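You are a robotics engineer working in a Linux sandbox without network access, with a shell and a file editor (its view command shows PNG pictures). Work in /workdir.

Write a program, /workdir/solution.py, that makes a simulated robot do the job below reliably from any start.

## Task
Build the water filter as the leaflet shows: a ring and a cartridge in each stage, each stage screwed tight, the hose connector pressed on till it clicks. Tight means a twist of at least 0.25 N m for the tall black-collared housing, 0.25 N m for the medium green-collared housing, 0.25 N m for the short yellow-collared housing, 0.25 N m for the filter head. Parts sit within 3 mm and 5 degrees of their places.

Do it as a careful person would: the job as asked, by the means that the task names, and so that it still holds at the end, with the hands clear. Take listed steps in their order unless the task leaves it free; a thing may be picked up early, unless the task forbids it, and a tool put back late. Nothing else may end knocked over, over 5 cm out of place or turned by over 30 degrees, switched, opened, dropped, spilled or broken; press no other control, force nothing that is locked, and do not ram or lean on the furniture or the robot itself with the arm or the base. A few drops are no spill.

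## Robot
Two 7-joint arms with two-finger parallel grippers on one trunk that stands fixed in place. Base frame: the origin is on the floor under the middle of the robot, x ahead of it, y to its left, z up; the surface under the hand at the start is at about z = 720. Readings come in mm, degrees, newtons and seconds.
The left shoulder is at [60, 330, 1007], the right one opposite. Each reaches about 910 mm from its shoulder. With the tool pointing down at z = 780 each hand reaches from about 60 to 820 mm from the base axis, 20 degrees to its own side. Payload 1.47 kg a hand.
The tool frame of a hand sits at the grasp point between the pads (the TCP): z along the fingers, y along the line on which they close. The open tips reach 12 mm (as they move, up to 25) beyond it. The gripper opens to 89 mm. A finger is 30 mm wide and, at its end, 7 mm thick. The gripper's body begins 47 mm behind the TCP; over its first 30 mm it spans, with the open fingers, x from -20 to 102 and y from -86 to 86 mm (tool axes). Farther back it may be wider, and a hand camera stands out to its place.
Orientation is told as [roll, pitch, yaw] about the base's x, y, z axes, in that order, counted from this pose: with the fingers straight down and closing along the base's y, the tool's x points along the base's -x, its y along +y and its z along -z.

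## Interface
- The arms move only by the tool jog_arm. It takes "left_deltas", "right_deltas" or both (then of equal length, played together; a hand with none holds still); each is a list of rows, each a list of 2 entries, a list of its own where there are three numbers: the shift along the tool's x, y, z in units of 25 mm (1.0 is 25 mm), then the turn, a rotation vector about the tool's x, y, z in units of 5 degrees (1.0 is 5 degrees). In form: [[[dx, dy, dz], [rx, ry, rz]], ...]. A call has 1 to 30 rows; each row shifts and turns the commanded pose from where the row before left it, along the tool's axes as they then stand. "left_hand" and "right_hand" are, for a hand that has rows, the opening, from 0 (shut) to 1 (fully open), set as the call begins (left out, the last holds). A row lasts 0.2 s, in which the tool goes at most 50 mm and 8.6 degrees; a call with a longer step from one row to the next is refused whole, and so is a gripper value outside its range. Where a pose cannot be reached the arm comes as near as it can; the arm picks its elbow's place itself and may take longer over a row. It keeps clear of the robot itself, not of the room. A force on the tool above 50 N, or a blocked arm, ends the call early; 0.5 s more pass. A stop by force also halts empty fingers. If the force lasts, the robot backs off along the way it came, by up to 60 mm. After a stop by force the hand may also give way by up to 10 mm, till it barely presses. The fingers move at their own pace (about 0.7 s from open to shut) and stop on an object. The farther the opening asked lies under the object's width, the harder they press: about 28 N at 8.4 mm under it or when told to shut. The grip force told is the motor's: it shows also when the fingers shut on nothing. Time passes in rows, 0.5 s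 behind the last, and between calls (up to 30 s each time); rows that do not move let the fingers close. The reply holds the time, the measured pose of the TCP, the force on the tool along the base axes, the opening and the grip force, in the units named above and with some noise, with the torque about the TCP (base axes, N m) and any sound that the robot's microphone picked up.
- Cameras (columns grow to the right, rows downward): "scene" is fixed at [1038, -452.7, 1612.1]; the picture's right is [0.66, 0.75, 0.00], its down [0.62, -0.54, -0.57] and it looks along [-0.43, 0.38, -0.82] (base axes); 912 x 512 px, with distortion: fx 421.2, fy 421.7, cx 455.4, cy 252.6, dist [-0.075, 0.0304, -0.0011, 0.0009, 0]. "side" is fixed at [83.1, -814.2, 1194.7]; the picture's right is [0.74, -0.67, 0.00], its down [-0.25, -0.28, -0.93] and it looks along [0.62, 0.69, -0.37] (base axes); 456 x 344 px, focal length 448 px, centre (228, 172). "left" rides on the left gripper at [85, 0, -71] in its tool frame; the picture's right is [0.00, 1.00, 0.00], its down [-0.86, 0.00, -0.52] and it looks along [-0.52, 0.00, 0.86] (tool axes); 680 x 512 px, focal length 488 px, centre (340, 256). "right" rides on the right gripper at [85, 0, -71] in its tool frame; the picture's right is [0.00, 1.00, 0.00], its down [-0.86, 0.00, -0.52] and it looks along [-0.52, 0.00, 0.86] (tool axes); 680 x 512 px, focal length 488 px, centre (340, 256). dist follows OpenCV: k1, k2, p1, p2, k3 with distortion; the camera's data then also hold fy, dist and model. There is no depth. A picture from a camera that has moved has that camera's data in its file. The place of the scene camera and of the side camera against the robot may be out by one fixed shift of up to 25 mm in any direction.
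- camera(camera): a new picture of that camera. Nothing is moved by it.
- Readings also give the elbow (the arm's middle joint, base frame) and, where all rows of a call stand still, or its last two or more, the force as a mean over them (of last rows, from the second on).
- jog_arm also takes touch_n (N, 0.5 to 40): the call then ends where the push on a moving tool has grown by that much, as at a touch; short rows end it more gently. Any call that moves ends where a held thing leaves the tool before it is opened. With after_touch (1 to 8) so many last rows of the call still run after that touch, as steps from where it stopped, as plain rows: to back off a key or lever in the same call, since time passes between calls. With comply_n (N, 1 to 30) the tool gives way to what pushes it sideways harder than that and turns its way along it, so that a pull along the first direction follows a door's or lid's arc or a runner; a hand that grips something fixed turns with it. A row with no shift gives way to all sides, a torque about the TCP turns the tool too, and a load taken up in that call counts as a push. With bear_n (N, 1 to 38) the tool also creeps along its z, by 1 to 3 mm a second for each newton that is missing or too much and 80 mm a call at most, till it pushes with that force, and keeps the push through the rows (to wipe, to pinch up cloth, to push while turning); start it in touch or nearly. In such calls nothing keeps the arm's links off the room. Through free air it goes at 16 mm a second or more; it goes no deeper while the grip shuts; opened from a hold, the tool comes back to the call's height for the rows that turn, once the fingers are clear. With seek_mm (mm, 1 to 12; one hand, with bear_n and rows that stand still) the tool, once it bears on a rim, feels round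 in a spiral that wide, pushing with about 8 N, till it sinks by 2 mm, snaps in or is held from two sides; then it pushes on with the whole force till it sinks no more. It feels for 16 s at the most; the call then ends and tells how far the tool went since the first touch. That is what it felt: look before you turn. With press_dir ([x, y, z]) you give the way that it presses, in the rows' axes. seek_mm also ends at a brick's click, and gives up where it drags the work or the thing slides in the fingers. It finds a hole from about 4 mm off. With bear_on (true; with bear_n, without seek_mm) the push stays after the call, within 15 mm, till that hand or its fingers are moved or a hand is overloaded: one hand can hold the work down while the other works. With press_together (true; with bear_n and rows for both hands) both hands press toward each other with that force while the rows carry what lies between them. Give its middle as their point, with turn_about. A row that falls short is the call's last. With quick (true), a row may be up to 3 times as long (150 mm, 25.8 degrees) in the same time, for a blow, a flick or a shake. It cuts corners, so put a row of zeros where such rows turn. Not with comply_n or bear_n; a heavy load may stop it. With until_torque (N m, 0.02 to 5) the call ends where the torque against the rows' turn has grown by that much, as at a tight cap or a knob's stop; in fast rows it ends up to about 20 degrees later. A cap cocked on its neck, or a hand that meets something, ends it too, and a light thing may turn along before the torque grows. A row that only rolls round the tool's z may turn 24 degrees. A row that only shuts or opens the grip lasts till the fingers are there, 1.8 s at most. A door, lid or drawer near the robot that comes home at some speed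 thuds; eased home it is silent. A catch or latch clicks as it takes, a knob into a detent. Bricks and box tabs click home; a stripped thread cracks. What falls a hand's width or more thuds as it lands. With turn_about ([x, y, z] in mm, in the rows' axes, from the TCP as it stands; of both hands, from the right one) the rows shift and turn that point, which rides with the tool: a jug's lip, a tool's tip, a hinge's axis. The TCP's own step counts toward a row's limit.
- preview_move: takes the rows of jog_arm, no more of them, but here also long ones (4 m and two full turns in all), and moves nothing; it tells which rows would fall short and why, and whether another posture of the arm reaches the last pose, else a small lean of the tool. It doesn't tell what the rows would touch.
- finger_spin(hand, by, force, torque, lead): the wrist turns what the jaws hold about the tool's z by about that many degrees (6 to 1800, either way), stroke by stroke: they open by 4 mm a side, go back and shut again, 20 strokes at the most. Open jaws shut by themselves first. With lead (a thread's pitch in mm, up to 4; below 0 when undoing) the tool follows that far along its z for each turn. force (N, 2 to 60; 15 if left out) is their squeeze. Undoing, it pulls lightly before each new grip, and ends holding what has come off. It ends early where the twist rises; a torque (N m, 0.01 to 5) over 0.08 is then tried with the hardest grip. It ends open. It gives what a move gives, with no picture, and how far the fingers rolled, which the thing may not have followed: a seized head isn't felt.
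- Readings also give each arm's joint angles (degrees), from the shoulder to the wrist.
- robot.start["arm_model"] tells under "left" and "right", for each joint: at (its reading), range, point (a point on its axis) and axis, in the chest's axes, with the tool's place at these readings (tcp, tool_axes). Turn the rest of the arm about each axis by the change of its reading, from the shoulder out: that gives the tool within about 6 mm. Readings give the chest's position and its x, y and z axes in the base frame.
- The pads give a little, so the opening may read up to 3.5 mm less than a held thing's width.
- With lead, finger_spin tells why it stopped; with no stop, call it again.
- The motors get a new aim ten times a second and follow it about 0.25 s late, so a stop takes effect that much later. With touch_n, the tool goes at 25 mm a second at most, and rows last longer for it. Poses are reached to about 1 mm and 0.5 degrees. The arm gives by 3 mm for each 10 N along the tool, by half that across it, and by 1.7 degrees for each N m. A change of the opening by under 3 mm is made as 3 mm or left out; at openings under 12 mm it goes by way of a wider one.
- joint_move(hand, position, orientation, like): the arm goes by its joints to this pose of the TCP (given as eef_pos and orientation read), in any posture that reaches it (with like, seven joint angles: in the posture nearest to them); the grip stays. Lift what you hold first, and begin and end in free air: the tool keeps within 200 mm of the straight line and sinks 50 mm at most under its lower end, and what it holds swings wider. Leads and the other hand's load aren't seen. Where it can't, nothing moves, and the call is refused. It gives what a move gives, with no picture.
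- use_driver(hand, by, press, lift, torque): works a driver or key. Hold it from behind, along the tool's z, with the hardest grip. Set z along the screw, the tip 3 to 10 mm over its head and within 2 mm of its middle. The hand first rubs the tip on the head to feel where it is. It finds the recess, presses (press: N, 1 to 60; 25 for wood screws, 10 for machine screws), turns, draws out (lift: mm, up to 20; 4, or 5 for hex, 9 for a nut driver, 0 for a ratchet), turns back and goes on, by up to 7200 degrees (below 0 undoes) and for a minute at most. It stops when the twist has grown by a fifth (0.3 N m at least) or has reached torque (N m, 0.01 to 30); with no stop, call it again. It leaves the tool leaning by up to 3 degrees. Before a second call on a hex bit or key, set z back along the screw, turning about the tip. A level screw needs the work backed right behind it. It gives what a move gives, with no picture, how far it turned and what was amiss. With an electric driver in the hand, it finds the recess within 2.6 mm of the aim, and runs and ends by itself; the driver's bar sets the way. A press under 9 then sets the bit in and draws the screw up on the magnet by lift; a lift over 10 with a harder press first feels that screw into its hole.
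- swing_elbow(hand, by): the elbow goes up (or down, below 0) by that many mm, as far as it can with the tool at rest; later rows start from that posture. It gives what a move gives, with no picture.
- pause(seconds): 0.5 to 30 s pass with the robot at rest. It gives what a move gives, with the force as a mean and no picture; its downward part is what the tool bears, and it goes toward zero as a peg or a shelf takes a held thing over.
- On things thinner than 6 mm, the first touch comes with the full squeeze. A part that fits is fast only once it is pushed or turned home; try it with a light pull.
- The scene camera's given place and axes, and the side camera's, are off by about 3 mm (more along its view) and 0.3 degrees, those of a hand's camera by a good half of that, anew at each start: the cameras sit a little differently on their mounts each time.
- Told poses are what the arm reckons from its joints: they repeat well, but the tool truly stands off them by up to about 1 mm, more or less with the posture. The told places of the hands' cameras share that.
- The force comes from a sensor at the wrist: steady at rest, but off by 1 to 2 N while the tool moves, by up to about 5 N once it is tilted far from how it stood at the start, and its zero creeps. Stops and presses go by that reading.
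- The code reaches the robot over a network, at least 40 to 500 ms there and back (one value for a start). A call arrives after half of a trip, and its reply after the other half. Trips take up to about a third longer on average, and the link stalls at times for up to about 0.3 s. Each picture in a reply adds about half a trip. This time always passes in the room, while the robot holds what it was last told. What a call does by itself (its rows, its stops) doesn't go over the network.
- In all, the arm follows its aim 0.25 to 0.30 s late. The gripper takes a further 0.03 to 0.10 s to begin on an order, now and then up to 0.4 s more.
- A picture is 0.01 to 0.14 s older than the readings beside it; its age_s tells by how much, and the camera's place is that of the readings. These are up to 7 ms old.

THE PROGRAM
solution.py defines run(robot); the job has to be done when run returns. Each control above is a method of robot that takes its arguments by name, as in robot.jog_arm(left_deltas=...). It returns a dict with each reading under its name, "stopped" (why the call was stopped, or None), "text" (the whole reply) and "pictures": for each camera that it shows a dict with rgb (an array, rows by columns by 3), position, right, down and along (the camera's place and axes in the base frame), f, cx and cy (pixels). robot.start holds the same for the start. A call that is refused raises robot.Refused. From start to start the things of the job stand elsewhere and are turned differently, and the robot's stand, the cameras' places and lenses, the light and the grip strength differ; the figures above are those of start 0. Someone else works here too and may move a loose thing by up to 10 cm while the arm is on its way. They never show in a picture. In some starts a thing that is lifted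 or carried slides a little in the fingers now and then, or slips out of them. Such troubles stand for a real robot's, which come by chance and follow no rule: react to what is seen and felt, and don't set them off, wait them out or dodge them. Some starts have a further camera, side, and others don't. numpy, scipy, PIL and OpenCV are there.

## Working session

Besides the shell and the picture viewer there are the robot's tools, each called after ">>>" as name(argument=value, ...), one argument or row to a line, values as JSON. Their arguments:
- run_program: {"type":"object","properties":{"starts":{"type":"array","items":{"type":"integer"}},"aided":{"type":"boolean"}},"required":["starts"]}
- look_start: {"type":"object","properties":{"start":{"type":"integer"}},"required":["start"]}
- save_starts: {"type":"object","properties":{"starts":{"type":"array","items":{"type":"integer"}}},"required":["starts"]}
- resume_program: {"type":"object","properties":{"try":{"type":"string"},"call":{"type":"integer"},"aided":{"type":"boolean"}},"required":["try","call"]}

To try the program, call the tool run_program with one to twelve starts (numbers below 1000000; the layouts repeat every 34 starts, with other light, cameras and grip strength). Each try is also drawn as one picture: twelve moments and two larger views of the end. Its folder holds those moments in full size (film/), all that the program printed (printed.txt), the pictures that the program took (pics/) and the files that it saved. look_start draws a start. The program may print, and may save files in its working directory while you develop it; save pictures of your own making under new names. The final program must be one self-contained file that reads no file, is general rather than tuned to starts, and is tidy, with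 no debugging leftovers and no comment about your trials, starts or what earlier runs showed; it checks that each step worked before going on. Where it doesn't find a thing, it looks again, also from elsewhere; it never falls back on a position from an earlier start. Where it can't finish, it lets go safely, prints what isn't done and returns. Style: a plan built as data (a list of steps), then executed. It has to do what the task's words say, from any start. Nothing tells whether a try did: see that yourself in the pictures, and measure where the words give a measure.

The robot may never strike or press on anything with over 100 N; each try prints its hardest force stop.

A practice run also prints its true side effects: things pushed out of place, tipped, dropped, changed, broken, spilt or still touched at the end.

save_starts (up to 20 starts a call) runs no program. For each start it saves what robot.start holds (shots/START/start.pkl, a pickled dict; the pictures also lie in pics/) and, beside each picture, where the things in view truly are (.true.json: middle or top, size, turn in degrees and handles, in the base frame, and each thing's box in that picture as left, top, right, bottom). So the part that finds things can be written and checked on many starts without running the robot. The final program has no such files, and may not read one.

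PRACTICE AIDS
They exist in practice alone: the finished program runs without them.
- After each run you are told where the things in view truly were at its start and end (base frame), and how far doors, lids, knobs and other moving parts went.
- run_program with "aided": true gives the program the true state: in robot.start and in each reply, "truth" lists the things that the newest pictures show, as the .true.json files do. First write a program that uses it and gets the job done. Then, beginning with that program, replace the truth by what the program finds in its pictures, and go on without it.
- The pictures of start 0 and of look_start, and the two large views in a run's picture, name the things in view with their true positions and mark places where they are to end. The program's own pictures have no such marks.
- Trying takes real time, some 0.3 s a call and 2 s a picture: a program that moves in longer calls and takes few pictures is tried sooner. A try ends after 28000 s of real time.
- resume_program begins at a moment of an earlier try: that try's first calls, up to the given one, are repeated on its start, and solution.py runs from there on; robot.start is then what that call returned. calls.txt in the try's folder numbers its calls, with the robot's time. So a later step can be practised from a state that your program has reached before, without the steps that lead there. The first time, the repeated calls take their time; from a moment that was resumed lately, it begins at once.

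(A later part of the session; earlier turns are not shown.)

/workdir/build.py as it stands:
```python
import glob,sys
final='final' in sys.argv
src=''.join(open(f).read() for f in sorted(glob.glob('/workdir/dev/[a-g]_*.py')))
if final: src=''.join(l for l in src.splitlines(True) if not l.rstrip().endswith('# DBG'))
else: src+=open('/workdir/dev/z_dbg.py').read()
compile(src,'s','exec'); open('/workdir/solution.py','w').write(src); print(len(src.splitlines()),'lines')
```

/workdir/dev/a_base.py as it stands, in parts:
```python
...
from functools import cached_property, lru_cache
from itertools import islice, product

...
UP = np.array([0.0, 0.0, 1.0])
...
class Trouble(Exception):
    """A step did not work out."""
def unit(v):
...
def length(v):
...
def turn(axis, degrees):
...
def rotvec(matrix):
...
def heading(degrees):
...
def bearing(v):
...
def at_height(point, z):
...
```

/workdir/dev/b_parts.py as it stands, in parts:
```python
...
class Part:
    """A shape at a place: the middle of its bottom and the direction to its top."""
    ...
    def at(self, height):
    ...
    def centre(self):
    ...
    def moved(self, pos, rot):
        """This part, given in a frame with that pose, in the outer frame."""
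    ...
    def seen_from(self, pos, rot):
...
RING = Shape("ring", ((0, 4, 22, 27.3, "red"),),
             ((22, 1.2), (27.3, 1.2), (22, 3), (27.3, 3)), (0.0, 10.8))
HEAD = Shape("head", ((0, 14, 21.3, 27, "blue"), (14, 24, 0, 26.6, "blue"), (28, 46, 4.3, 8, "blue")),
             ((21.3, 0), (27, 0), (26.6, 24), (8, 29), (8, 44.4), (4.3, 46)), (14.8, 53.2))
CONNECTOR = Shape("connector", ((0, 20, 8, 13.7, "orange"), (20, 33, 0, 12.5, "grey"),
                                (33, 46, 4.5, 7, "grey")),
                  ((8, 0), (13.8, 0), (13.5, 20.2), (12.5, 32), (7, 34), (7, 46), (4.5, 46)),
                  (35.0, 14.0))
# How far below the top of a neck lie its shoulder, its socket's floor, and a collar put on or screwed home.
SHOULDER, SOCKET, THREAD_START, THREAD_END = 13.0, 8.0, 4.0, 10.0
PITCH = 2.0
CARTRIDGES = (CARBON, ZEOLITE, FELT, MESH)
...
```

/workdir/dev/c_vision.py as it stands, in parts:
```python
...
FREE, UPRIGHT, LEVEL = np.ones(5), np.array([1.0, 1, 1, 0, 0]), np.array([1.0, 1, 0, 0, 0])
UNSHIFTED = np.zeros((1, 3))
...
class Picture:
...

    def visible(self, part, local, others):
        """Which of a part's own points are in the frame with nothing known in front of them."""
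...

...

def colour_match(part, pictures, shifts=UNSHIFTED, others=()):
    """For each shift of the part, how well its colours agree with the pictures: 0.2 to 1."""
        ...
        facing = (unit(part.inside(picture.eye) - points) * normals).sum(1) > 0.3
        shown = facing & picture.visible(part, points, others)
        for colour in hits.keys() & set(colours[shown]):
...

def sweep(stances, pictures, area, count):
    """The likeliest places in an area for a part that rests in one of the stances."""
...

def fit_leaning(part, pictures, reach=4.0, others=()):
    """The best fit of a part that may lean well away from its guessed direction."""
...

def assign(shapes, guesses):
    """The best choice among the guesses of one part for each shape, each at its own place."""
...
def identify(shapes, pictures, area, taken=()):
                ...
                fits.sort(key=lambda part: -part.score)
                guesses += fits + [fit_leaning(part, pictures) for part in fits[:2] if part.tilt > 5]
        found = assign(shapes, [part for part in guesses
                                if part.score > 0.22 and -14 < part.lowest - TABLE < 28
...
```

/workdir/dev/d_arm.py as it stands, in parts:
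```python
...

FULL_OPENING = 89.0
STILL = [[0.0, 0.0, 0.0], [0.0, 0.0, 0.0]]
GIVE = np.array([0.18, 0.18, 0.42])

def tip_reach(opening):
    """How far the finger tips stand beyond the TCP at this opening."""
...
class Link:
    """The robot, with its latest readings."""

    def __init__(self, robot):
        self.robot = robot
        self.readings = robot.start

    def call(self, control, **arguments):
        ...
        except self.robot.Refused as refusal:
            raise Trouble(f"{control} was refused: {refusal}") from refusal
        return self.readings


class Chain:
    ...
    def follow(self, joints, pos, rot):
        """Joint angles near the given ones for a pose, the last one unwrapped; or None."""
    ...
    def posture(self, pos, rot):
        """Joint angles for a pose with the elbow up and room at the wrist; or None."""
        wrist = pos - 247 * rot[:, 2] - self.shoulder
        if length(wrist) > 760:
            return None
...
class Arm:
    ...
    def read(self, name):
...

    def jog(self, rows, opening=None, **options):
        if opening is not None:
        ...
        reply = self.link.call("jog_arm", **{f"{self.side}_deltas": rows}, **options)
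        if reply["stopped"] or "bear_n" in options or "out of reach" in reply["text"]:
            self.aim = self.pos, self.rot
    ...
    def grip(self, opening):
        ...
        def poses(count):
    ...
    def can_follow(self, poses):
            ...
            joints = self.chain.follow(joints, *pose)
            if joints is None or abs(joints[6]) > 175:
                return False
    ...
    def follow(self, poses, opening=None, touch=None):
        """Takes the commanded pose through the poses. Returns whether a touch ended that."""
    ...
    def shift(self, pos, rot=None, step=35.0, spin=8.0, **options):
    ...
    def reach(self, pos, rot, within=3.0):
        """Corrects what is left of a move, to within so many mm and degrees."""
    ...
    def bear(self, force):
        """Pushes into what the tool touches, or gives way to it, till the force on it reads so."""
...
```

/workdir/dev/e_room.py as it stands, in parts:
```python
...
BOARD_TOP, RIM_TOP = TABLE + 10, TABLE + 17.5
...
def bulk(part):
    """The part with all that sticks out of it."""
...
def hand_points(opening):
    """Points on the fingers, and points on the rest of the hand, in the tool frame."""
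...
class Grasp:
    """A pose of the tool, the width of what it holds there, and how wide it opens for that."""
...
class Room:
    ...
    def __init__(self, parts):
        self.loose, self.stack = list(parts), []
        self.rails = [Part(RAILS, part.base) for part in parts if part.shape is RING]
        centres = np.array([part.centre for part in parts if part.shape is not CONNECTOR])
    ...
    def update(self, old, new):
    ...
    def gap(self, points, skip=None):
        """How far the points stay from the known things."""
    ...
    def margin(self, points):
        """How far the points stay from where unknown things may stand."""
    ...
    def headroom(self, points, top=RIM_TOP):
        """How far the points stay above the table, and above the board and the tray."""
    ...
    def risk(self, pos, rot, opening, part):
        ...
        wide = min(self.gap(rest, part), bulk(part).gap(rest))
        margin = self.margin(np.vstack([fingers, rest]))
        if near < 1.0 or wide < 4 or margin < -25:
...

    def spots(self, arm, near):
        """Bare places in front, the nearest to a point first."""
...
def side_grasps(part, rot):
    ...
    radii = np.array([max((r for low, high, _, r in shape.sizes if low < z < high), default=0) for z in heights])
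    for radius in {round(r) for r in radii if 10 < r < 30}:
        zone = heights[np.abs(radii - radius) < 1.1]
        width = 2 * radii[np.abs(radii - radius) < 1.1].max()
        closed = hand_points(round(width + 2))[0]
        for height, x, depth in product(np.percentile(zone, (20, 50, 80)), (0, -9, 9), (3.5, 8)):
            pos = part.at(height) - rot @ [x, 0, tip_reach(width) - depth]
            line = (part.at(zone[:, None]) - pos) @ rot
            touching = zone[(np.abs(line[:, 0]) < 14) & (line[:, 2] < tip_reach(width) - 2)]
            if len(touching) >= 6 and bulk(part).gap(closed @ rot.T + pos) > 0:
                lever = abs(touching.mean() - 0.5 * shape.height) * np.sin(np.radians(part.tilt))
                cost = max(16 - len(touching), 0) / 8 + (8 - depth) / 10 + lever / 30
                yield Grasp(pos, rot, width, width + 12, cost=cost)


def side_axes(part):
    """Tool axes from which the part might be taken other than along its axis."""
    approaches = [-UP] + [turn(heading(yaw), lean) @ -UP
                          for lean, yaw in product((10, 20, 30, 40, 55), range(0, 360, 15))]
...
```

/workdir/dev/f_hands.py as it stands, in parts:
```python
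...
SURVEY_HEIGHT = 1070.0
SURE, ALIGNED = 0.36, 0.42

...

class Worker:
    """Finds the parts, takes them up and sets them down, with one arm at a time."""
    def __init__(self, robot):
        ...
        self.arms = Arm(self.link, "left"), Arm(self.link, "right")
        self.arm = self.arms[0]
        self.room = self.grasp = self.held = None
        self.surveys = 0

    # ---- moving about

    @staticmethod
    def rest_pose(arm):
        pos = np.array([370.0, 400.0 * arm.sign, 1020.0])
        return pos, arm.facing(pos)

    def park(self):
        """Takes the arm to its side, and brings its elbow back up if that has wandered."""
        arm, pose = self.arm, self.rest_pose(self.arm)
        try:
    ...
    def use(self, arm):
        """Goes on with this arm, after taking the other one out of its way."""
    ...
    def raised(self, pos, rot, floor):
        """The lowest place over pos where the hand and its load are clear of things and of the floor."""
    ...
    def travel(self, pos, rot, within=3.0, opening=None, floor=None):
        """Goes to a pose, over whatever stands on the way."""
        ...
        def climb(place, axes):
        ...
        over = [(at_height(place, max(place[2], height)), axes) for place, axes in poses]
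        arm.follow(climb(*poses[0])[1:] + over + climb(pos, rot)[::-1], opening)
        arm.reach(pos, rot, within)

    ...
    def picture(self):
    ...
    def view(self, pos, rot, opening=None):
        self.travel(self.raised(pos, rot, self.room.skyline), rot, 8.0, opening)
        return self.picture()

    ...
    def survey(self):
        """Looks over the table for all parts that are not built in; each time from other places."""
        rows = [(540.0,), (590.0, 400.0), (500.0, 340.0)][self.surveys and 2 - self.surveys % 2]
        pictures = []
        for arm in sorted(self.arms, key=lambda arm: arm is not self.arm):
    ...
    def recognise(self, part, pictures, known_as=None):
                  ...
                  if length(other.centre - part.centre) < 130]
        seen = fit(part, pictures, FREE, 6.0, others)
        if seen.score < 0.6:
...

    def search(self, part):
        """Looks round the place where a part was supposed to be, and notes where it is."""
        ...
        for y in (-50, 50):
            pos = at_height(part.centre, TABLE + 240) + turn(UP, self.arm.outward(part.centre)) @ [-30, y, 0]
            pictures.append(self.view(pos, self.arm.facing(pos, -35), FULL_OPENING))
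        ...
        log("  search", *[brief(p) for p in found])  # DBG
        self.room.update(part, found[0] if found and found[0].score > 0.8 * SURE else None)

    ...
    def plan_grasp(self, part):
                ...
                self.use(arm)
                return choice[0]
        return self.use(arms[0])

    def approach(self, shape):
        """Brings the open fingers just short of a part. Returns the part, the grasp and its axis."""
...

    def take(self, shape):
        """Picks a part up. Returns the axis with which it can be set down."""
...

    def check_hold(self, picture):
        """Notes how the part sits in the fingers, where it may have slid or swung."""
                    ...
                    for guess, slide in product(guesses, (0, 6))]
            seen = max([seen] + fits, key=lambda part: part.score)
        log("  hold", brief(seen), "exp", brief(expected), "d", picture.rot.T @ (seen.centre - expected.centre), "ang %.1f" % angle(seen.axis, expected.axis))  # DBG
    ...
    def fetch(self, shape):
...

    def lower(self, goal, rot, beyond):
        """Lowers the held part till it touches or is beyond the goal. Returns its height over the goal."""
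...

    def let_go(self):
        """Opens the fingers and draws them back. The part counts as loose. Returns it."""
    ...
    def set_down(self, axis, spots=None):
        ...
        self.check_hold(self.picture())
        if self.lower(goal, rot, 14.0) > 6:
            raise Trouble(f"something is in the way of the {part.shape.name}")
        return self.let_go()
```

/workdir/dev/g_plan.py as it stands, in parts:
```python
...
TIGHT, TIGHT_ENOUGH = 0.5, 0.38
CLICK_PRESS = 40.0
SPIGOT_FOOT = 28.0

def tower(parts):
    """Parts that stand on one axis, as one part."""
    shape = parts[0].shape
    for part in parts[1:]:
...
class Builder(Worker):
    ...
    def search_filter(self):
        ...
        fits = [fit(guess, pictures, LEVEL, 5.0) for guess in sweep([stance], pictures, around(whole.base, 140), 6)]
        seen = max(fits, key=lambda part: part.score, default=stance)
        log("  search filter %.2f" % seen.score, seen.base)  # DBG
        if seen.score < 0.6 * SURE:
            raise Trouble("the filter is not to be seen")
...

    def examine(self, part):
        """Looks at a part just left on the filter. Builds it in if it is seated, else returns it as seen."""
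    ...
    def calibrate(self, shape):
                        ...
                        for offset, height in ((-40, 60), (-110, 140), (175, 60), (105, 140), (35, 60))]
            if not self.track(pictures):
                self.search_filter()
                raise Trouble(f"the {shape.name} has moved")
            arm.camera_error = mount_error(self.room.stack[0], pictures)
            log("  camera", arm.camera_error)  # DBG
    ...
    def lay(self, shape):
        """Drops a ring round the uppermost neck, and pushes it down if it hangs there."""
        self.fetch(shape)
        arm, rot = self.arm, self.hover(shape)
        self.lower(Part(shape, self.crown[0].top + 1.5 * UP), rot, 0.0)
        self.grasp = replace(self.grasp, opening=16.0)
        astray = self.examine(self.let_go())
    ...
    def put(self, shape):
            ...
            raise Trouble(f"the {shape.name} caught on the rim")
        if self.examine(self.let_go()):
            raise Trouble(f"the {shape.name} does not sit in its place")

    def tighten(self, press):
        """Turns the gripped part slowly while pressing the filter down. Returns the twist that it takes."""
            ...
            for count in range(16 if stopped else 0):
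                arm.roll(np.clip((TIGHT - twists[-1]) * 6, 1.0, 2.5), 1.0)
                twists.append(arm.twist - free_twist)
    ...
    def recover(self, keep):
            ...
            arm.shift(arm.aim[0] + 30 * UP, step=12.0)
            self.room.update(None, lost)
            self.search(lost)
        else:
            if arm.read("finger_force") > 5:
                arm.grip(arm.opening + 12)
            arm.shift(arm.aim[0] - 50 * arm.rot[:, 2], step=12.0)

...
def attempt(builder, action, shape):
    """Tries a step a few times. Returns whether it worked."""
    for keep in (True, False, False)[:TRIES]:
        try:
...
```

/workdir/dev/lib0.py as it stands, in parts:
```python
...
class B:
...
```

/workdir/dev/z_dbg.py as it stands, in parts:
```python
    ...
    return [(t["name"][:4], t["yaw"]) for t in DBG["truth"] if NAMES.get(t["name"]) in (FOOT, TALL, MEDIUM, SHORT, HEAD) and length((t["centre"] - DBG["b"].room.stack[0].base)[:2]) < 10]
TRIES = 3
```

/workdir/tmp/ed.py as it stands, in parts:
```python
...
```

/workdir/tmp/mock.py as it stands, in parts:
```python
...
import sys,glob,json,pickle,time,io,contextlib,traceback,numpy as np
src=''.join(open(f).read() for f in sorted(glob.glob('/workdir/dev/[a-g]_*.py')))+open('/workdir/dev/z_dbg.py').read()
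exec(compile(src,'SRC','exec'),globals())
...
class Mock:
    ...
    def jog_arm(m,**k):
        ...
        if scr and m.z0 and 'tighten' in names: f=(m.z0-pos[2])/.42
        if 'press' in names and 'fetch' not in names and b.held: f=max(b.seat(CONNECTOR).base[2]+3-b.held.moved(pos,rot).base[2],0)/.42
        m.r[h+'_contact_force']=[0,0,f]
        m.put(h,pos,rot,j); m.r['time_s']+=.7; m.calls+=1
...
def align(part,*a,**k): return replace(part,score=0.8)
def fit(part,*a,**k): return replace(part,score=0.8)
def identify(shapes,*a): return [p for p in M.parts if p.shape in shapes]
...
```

```bash
cd /workdir; cat > tmp/e.py <<'E'
exec(open('/workdir/tmp/ed.py').read())
sub('a_base.py','from itertools import islice, product','from itertools import product')
between('b_parts.py','# How far below the top of a neck','PITCH = 2.0','''# Depths below the top of a neck: its shoulder, its socket's floor, a collar put on, and screwed home.
SHOULDER, SOCKET, THREAD_START, THREAD_END = 13.0, 8.0, 3.5, 9.5
''')
between('c_vision.py','def fit_leaning','def assign','''def leanings(part):
    """The part, and the part leaning well over to each side."""
    axes = [turn(heading(yaw), 22) @ part.axis for yaw in range(0, 360, 60)]
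    return [part] + [Part(part.shape, part.top - axis * part.shape.height, axis) for axis in axes]


def likeliest(parts):
    return max(parts, key=lambda part: part.score)


''')
sub('c_vision.py','''                guesses += fits + [fit_leaning(part, pictures) for part in fits[:2] if part.tilt > 5]
''','''                guesses += fits + [likeliest(fit(guess, pictures) for guess in leanings(part))
                                   for part in fits[:2] if part.tilt > 5]
''')
between('c_vision.py','def fit(part','def sweep','''def fit(part, pictures, freedom=FREE, reach=4.0):
    """The aligned part, scored by its colours as well."""
    part = align(part, pictures, freedom, reach)
    return replace(part, score=part.score * float(colour_match(part, pictures)[0]))


''')
sub('c_vision.py','shifts=UNSHIFTED, others=()):','shifts=UNSHIFTED):')
sub('c_vision.py','shown = facing & picture.visible(part, points, others)','shown = facing & picture.visible(part, points)')
sub('c_vision.py','def visible(self, part, local, others):','def visible(self, part, local, others=()):')

# arms
sub('d_arm.py','''FULL_OPENING = 89.0
''','''FULL_OPENING = 89.0
WRIST_TO_TCP, EASY_REACH = 247.0, 715.0
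''')
sub('d_arm.py','wrist = pos - 247 * rot[:, 2] - self.shoulder\n        if length(wrist) > 760:','wrist = pos - WRIST_TO_TCP * rot[:, 2] - self.shoulder\n        if length(wrist) > EASY_REACH + 45:')
sub('d_arm.py','''    """The robot, with its latest readings."""

    def __init__(self, robot):
        self.robot = robot
        self.readings = robot.start
''','''    """The robot, with its latest readings and what it has heard."""

    def __init__(self, robot):
        self.robot = robot
        self.readings = robot.start
        self.heard = ""
''')
sub('d_arm.py','''from refusal
        return self.readings''','''from refusal
        self.heard += str(self.readings.get("heard") or "")
        return self.readings''')
sub('d_arm.py','''    def jog(self, rows''','''    def drawn_in(self, pos, rot):
        """The place, drawn toward the shoulder as far as it takes to reach it with these axes."""
        wrist = pos - WRIST_TO_TCP * rot[:, 2] - self.chain.shoulder
        spare = np.sqrt(max(EASY_REACH ** 2 - wrist[2] ** 2, 0)) - length(wrist[:2])
        return pos + min(spare, 0) * heading(bearing(wrist))

    def jog(self, rows''')
sub('d_arm.py','if reply["stopped"] or "bear_n" in options or "out of reach" in reply["text"]:','if reply["stopped"] or "out of reach" in reply["text"]:')

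# room
sub('e_room.py','''        self.loose, self.stack = list(parts), []
''','''        self.loose, self.stack, self.misses = list(parts), [], []
''')
between('e_room.py','        margin = self.margin(np.vstack([fingers, rest]))','    def spots','''        margins = self.margin(fingers), self.margin(rest)
        if near < 1.0 or wide < 4 or min(margins) < -25:
            return np.inf
        misses = sum(length(pos - miss.pos) < 8 and length(rotvec(rot.T @ miss.rot)) < 15
                     for miss in self.misses)
        lacks = (6 - near, 15 - wide, 15 - height, 1 - margins[0], 2 - margins[1], misses,
                 min(2 - self.headroom(fingers), 3), -self.headroom(fingers, BOARD_TOP))
        return float(np.maximum(lacks, 0) @ (0.3, 0.1, 0.1, 0.4, 0.25, 1.5, 0.3, 0.25))

''')
between('e_room.py','''    for radius in {round(r) for r in radii''','def side_axes','''    for radius in {round(r) for r in radii if 10 < r < 30}:
        zone = np.abs(radii - radius) < 1.1
        width = 2 * radii[zone].max()
        closed = hand_points(round(width + 2))[0]
        for height, x, depth in product(np.percentile(heights[zone], (20, 50, 80)), (0, -9, 9), (3.5, 8)):
            pos = part.at(height) - rot @ [x, 0, tip_reach(width) - depth]
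            sideways, _, deep = ((part.at(heights[:, None]) - pos) @ rot).T
            between = (np.abs(sideways) < 15) & (deep < tip_reach(width))
            touching = heights[zone & (np.abs(sideways) < 14) & (deep < tip_reach(width) - 2)]
            if (len(touching) >= 6 and radii[between].max() <= width / 2
                    and bulk(part).gap(closed @ rot.T + pos) > 0):
                lever = abs(touching.mean() - 0.5 * shape.height) * np.sin(np.radians(part.tilt))
                cost = max(16 - len(touching), 0) / 8 + (8 - depth) / 10 + lever / 30
                yield Grasp(pos, rot, width, width + 12, cost=cost)


''')

# hands
sub('f_hands.py','''        arm.follow(climb(*poses[0])[1:] + over + climb(pos, rot)[::-1], opening)
''','''        path = climb(*poses[0])[1:] + over + climb(pos, rot)[:0:-1]
        arm.follow([(arm.drawn_in(*pose), pose[1]) for pose in path] + [(pos, rot)], opening)
''')
sub('f_hands.py','''        self.travel(self.raised(pos, rot, self.room.skyline), rot, 8.0, opening)
''','''        """A picture from a pose, or from as near to it as is free and in reach."""
        for _ in range(2):
            pos = self.raised(self.arm.drawn_in(pos, rot), rot, self.room.skyline)
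        self.travel(pos, rot, 8.0, opening)
''')
between('f_hands.py','''        rows = [(540.0,)''','''        pictures = []''','''        rows = ((500.0, 340.0), (590.0, 400.0))[self.surveys % 2] if self.surveys else (540.0,)
''')
between('f_hands.py','''        seen = fit(part, pictures, FREE, 6.0, others)''','    def search','''        seen = align(part, pictures, FREE, 6.0, others)
        if seen.score < 0.72:
            seen = likeliest([seen] + [align(guess, pictures, FREE, 10.0, others) for guess in leanings(part)])
        scores = [align(seen, [picture], LEVEL, 0.8, others).score for picture in pictures]
        log("  seen", brief(seen), "%.2f %.2f" % tuple(scores), "moved %.1f" % length(seen.centre - part.centre))  # DBG
        return seen if seen.score > ALIGNED + 0.08 and min(scores) > ALIGNED else None

''')
sub('f_hands.py','@ [-30, y, 0]','@ [-65, y, 0]')
sub('f_hands.py','found[0].score > 0.8 * SURE','found[0].score > IDENTIFIED')
sub('f_hands.py','SURE, ALIGNED = 0.36, 0.42','IDENTIFIED, ALIGNED = 0.28, 0.42')
sub('f_hands.py','''                return choice[0]
        return self.use(arms[0])
''','''                return choice[0]
        self.use(arms[0])
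        return None
''')
between('f_hands.py','    def take(self','    def check_hold','''    def straddle(self, part, grasp):
        """Takes the open fingers down round a part, narrowing them if one lands on a rim beside it."""
        arm, along = self.arm, grasp.rot[:, 2]
        goal = grasp.pos + 0.5 * along * (part.shape is RING)
        if not arm.shift(goal - 5 * along, step=3.0, touch=4.0):
            arm.shift(goal, step=1.0, touch=3.0)
        if 2.0 < (grasp.pos - arm.pos) @ along < 8.0 and part.shape is not RING:
            log("  narrowing, short %.1f" % ((grasp.pos - arm.pos) @ along))  # DBG
            arm.shift(arm.aim[0] - 2 * along, opening=grasp.width + 4)
            arm.shift(goal, grasp.rot, step=1.0, touch=3.0)
        if (grasp.pos - arm.pos) @ along > 2.5:
            log("  short %.1f" % ((grasp.pos - arm.pos) @ along))  # DBG
            self.room.misses.append(grasp)
            raise Trouble(f"the fingers met something on their way to the {part.shape.name}")

    def take(self, shape):
        """Picks a part up. Returns the axis with which it can be set down."""
        part, grasp, axis = self.approach(shape)
        arm = self.arm
        self.straddle(part, grasp)
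        arm.grip(grasp.width - 10)
        log("  grip w %.1f of %.1f short %.1f" % (arm.opening, grasp.width, (grasp.pos - arm.pos) @ grasp.rot[:, 2]), arm.force)  # DBG
        if not -4.5 < arm.opening - grasp.width < 3.0:
            arm.grip(grasp.opening)
            self.room.misses.append(grasp)
            raise Trouble(f"the fingers did not close on the {shape.name}")
        held = part.seen_from(arm.pos, arm.rot)
        if shape is not RING and abs(held.axis[1]) < 0.5:
            held = centred(held)
        self.grasp, self.held = grasp, held
        self.room.update(part, None)
        arm.shift(arm.aim[0] + 28 * UP, step=7.0)
        self.check_hold(self.picture())
        return axis

''')
sub('f_hands.py','''class Worker:''','''def centred(held):
    """A part in the tool frame, as the closing fingers square it up between them."""
    return replace(held, base=held.base * [1, 0, 1], axis=unit(held.axis * [1, 0, 1]))


class Worker:''')
sub('f_hands.py','seen = max([seen] + fits, key=lambda part: part.score)','seen = likeliest([seen] + fits)')
between('f_hands.py','    def lower(self','    def let_go','''    def height_over(self, goal):
        """How far the held part is above the goal."""
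        if not self.holding:
            raise Trouble(f"the {goal.shape.name} has slipped out of the fingers")
        return self.held.moved(self.arm.pos, self.arm.rot).centre[2] - goal.centre[2]

    def lower(self, goal, rot, beyond, slow=12.0):
        """Lowers the held part, slowly at the end, till it touches or is beyond the goal."""
        arm = self.arm
        pos, rot = self.pose_for(goal, rot)
        if not arm.shift(pos + slow * UP, rot, step=4.0, touch=4.0):
            arm.reach(pos + slow * UP, rot, 0.3)
            arm.shift(pos - beyond * UP, rot, step=1.5, touch=5.0)
        log("  lower", arm.pos - pos, "F", arm.force)  # DBG

''')
sub('f_hands.py','''        if self.lower(goal, rot, 14.0) > 6:
''','''        self.lower(goal, rot, 14.0)
        if self.height_over(goal) > 6:
''')

# plan
between('g_plan.py','CLICK_PRESS = 40.0','\n\ndef tower','''HARDEST_PRESS = 46.0
# Heights on the head: where the connector sits, and where the spigot ends.
SPIGOT_FOOT, SPIGOT_TOP = 29.0, HEAD.height
''')
sub('g_plan.py','''        seen = max(fits, key=lambda part: part.score, default=stance)
''','''        seen = likeliest([stance] + fits)
''')
sub('g_plan.py','seen.score < 0.6 * SURE','seen.score < 0.75 * IDENTIFIED')
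sub('g_plan.py','''    def examine(self, part):''','''    def insert(self, shape, rim):
        """Lowers the held part past a rim that stands so high over its seat, feeling round if it catches."""
        arm, rot = self.arm, self.hover(shape)
        free, past = arm.force, max(rim - 5, 2.5)
        for aside in (np.zeros(3), *(1.2 * heading(yaw) for yaw in (0, 180, 90, 270))):
            goal = self.seat(shape).moved(aside, np.eye(3))
            self.lower(goal, rot, 5.0, max(rim + 4, 10))
            if self.height_over(goal) > past:
                arm.bear(free + 8 * UP)
                arm.bear(free)
                log("  eased %.1f" % self.height_over(goal))  # DBG
            if self.height_over(goal) <= past:
                return
        raise Trouble(f"the {shape.name} caught on the rim")

    def examine(self, part):''')
sub('g_plan.py','''            if not self.track(pictures):
                self.search_filter()
                raise Trouble(f"the {shape.name} has moved")
''','''            if not self.track(pictures[-1:]):
                self.search_filter()
                raise Trouble(f"the {shape.name} has moved")
''')
sub('g_plan.py','''hangs there."""
        self.fetch(shape)
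''','''hangs there."""
        if self.room.stack[-1].shape is shape:
            return
        self.fetch(shape)
''')
sub('g_plan.py','''        self.lower(Part(shape, self.crown[0].top + 1.5 * UP), rot, 0.0)
''','''        self.lower(Part(shape, self.crown[0].top + 1.0 * UP), rot, 0.0)
''')
between('g_plan.py','''        self.fetch(shape)
        rot = self.hover(shape)
        if self.lower(self.seat''','''        if self.examine(self.let_go()):''','''        if self.room.stack[-1].shape is shape:
            return
        self.fetch(shape)
        self.insert(shape, SOCKET if shape in CARTRIDGES else THREAD_START)
''')
sub('g_plan.py','np.clip((TIGHT - twists[-1]) * 6, 1.0, 2.5)','min(max((TIGHT - twists[-1]) * 6, 1 + count / 3), 2.5)')
between('g_plan.py','''        arm, rot = self.arm, self.hover(shape)
        free = arm.force
        log("  first touch"''','''        if self.examine(self.let_go()):
            raise Trouble(f"the {shape.name} does not sit in its place")

    # ---- troubles''','''        arm = self.arm
        free, self.link.heard = arm.force, ""
        self.insert(shape, SPIGOT_TOP - SPIGOT_FOOT)
        for _ in range(30):
            push = arm.force - free
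            if "snap" in self.link.heard or push[2] > HARDEST_PRESS:
                break
            step = np.clip((HARDEST_PRESS - push[2]) / 4, 1.0, 3.0)
            arm.shift(arm.aim[0] + at_height(push * GIVE, -step), step=1.5)
            log("    press %.1f" % self.height_over(self.seat(shape)), arm.force - free, self.link.heard)  # DBG
        arm.bear(free)
        if "snap" not in self.link.heard and self.height_over(self.seat(shape)) > 1.5:
            raise Trouble(f"the {shape.name} did not click")
''')
sub('g_plan.py','''            self.room.update(None, lost)
            self.search(lost)
''','''            self.room.update(None, lost)
            if self.room.stack and length((lost.base - self.crown[0].base)[:2]) < 20:
                self.examine(lost)
            else:
                self.search(lost)
''')
sub('g_plan.py','for keep in (True, False, False)[:TRIES]:','for keep in (True, True, False, True, False):')
sub('z_dbg.py','TRIES = 3\n','')
E
python3 tmp/e.py && python3 build.py && python3 - <<'E'
s=open('/workdir/tmp/mock.py').read()
s=s.replace("""f=max(b.seat(CONNECTOR).base[2]+3-b.held.moved(pos,rot).base[2],0)/.42""","""f=max(b.seat(CONNECTOR).base[2]+3-b.held.moved(pos,rot).base[2],0)/.42
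        m.r['heard']='snap' if f>25 else None""").replace("TRIES=1\n","")
open('/workdir/tmp/mock.py','w').write(s)
E
export OMP_NUM_THREADS=1 OPENBLAS_NUM_THREADS=1; (python3 tmp/mock.py $(seq 0 16) > tmp/m1.txt & python3 tmp/mock.py $(seq 17 33) > tmp/m2.txt; wait); cat tmp/m1.txt tmp/m2.txt | cut -c1-220
```

```text
1802 lines
0 t 1168 calls 439 cpu 11 side: 3 | The filter is built.
1 t 1201 calls 441 cpu 12 side: 3 | The filter is built.
2 t 1174 calls 440 cpu 13 side: 3 | The filter is built.
3 t 1137 calls 427 cpu 11 side: 2 | The filter is built.
4 t 1265 calls 478 cpu 16 side: 6 | The filter is built.
5 t 1231 calls 454 cpu 11 side: 4 | The filter is built.
6 t 1085 calls 402 cpu 5 side: 0 | The filter is built.
7 t 1211 calls 452 cpu 11 side: 4 | The filter is built.
8 t 1215 calls 444 cpu 8 side: 3 | The filter is built.
9 t 1167 calls 429 cpu 9 side: 2 | The filter is built.
10 t 1222 calls 454 cpu 14 side: 5 | The filter is built.
11 t 1204 calls 452 cpu 11 side: 4 | The filter is built.
12 t 1164 calls 439 cpu 10 side: 3 | The filter is built.
13 t 1240 calls 465 cpu 16 side: 5 | The filter is built.
14 t 1207 calls 452 cpu 12 side: 4 | The filter is built.
15 t 1215 calls 453 cpu 13 side: 4 | The filter is built.
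16 t 1076 calls 400 cpu 5 side: 0 | The filter is built.
17 t 1209 calls 453 cpu 15 side: 4 | The filter is built.
18 t 1312 calls 492 cpu 19 side: 7 | The filter is built.
19 t 1193 calls 441 cpu 12 side: 3 | The filter is built.
     3 reach left [521. 202. 849.] z[ 0.5  0.2 -0.8] j[ 66.   9. -51. 140. -47.  13. 175.] True ['follow', 'travel', 'set_down']
     3 reach left [505. 201. 849.] z[ 0.5  0.3 -0.8] j[ 72.   6. -54. 141. -57.  20. 180.] True ['follow', 'travel', 'set_down']
     3 reach left [488. 199. 849.] z[ 0.5  0.4 -0.8] j[ 76.   4. -53. 142. -62.  27. 181.] True ['follow', 'travel', 'set_down']
20 t 1210 calls 453 cpu 12 side: 4 | The filter is built.
21 t 1227 calls 453 cpu 13 side: 4 | The filter is built.
22 t 1179 calls 432 cpu 11 side: 2 | The filter is built.
23 t 1154 calls 428 cpu 10 side: 2 | The filter is built.
24 t 1252 calls 466 cpu 13 side: 5 | The filter is built.
25 t 1241 calls 465 cpu 14 side: 5 | The filter is built.
26 t 1208 calls 454 cpu 12 side: 4 | The filter is built.
27 t 1217 calls 455 cpu 14 side: 4 | The filter is built.
28 t 1170 calls 440 cpu 11 side: 3 | The filter is built.
29 t 1282 calls 481 cpu 17 side: 6 | The filter is built.
30 t 1275 calls 478 cpu 17 side: 6 | The filter is built.
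31 t 1276 calls 468 cpu 14 side: 5 | The filter is built.
32 t 1064 calls 400 cpu 5 side: 0 | The filter is built.
33 t 1175 calls 440 cpu 10 side: 3 | The filter is built.
```

```bash
cd /workdir; cat > tmp/e.py <<'E'
exec(open('/workdir/tmp/ed.py').read())
sub('d_arm.py','abs(joints[6]) > 175:','abs(joints[6]) > 166:')
E
python3 tmp/e.py; python3 -c "
import pickle; print(pickle.load(open('shots/0/start.pkl','rb'))['arm_model']['left']['range'])"; export OMP_NUM_THREADS=1 OPENBLAS_NUM_THREADS=1; (python3 tmp/mock.py 19 4 18 > tmp/m1.txt & python3 tmp/mock.py 29 30 31 > tmp/m2.txt; wait); cat tmp/m1.txt tmp/m2.txt | cut -c1-220; python3 build.py
```

```text
[[-175.0, 175.0], [-116.0, 118.0], [-175.0, 175.0], [-3.0, 181.0], [-175.0, 175.0], [-95.0, 178.0], [-175.0, 175.0]]
19 t 1193 calls 441 cpu 11 side: 3 | The filter is built.
     3 reach left [521. 202. 849.] z[ 0.5  0.2 -0.8] j[ 66.   9. -51. 140. -47.  13. 175.] True ['follow', 'travel', 'set_down']
     3 reach left [505. 201. 849.] z[ 0.5  0.3 -0.8] j[ 72.   6. -54. 141. -57.  20. 180.] True ['follow', 'travel', 'set_down']
     3 reach left [488. 199. 849.] z[ 0.5  0.4 -0.8] j[ 76.   4. -53. 142. -62.  27. 181.] True ['follow', 'travel', 'set_down']
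4 t 1265 calls 478 cpu 17 side: 6 | The filter is built.
18 t 1312 calls 492 cpu 18 side: 7 | The filter is built.
29 t 1282 calls 481 cpu 16 side: 6 | The filter is built.
30 t 1275 calls 478 cpu 16 side: 6 | The filter is built.
31 t 1276 calls 468 cpu 13 side: 5 | The filter is built.
1802 lines
```

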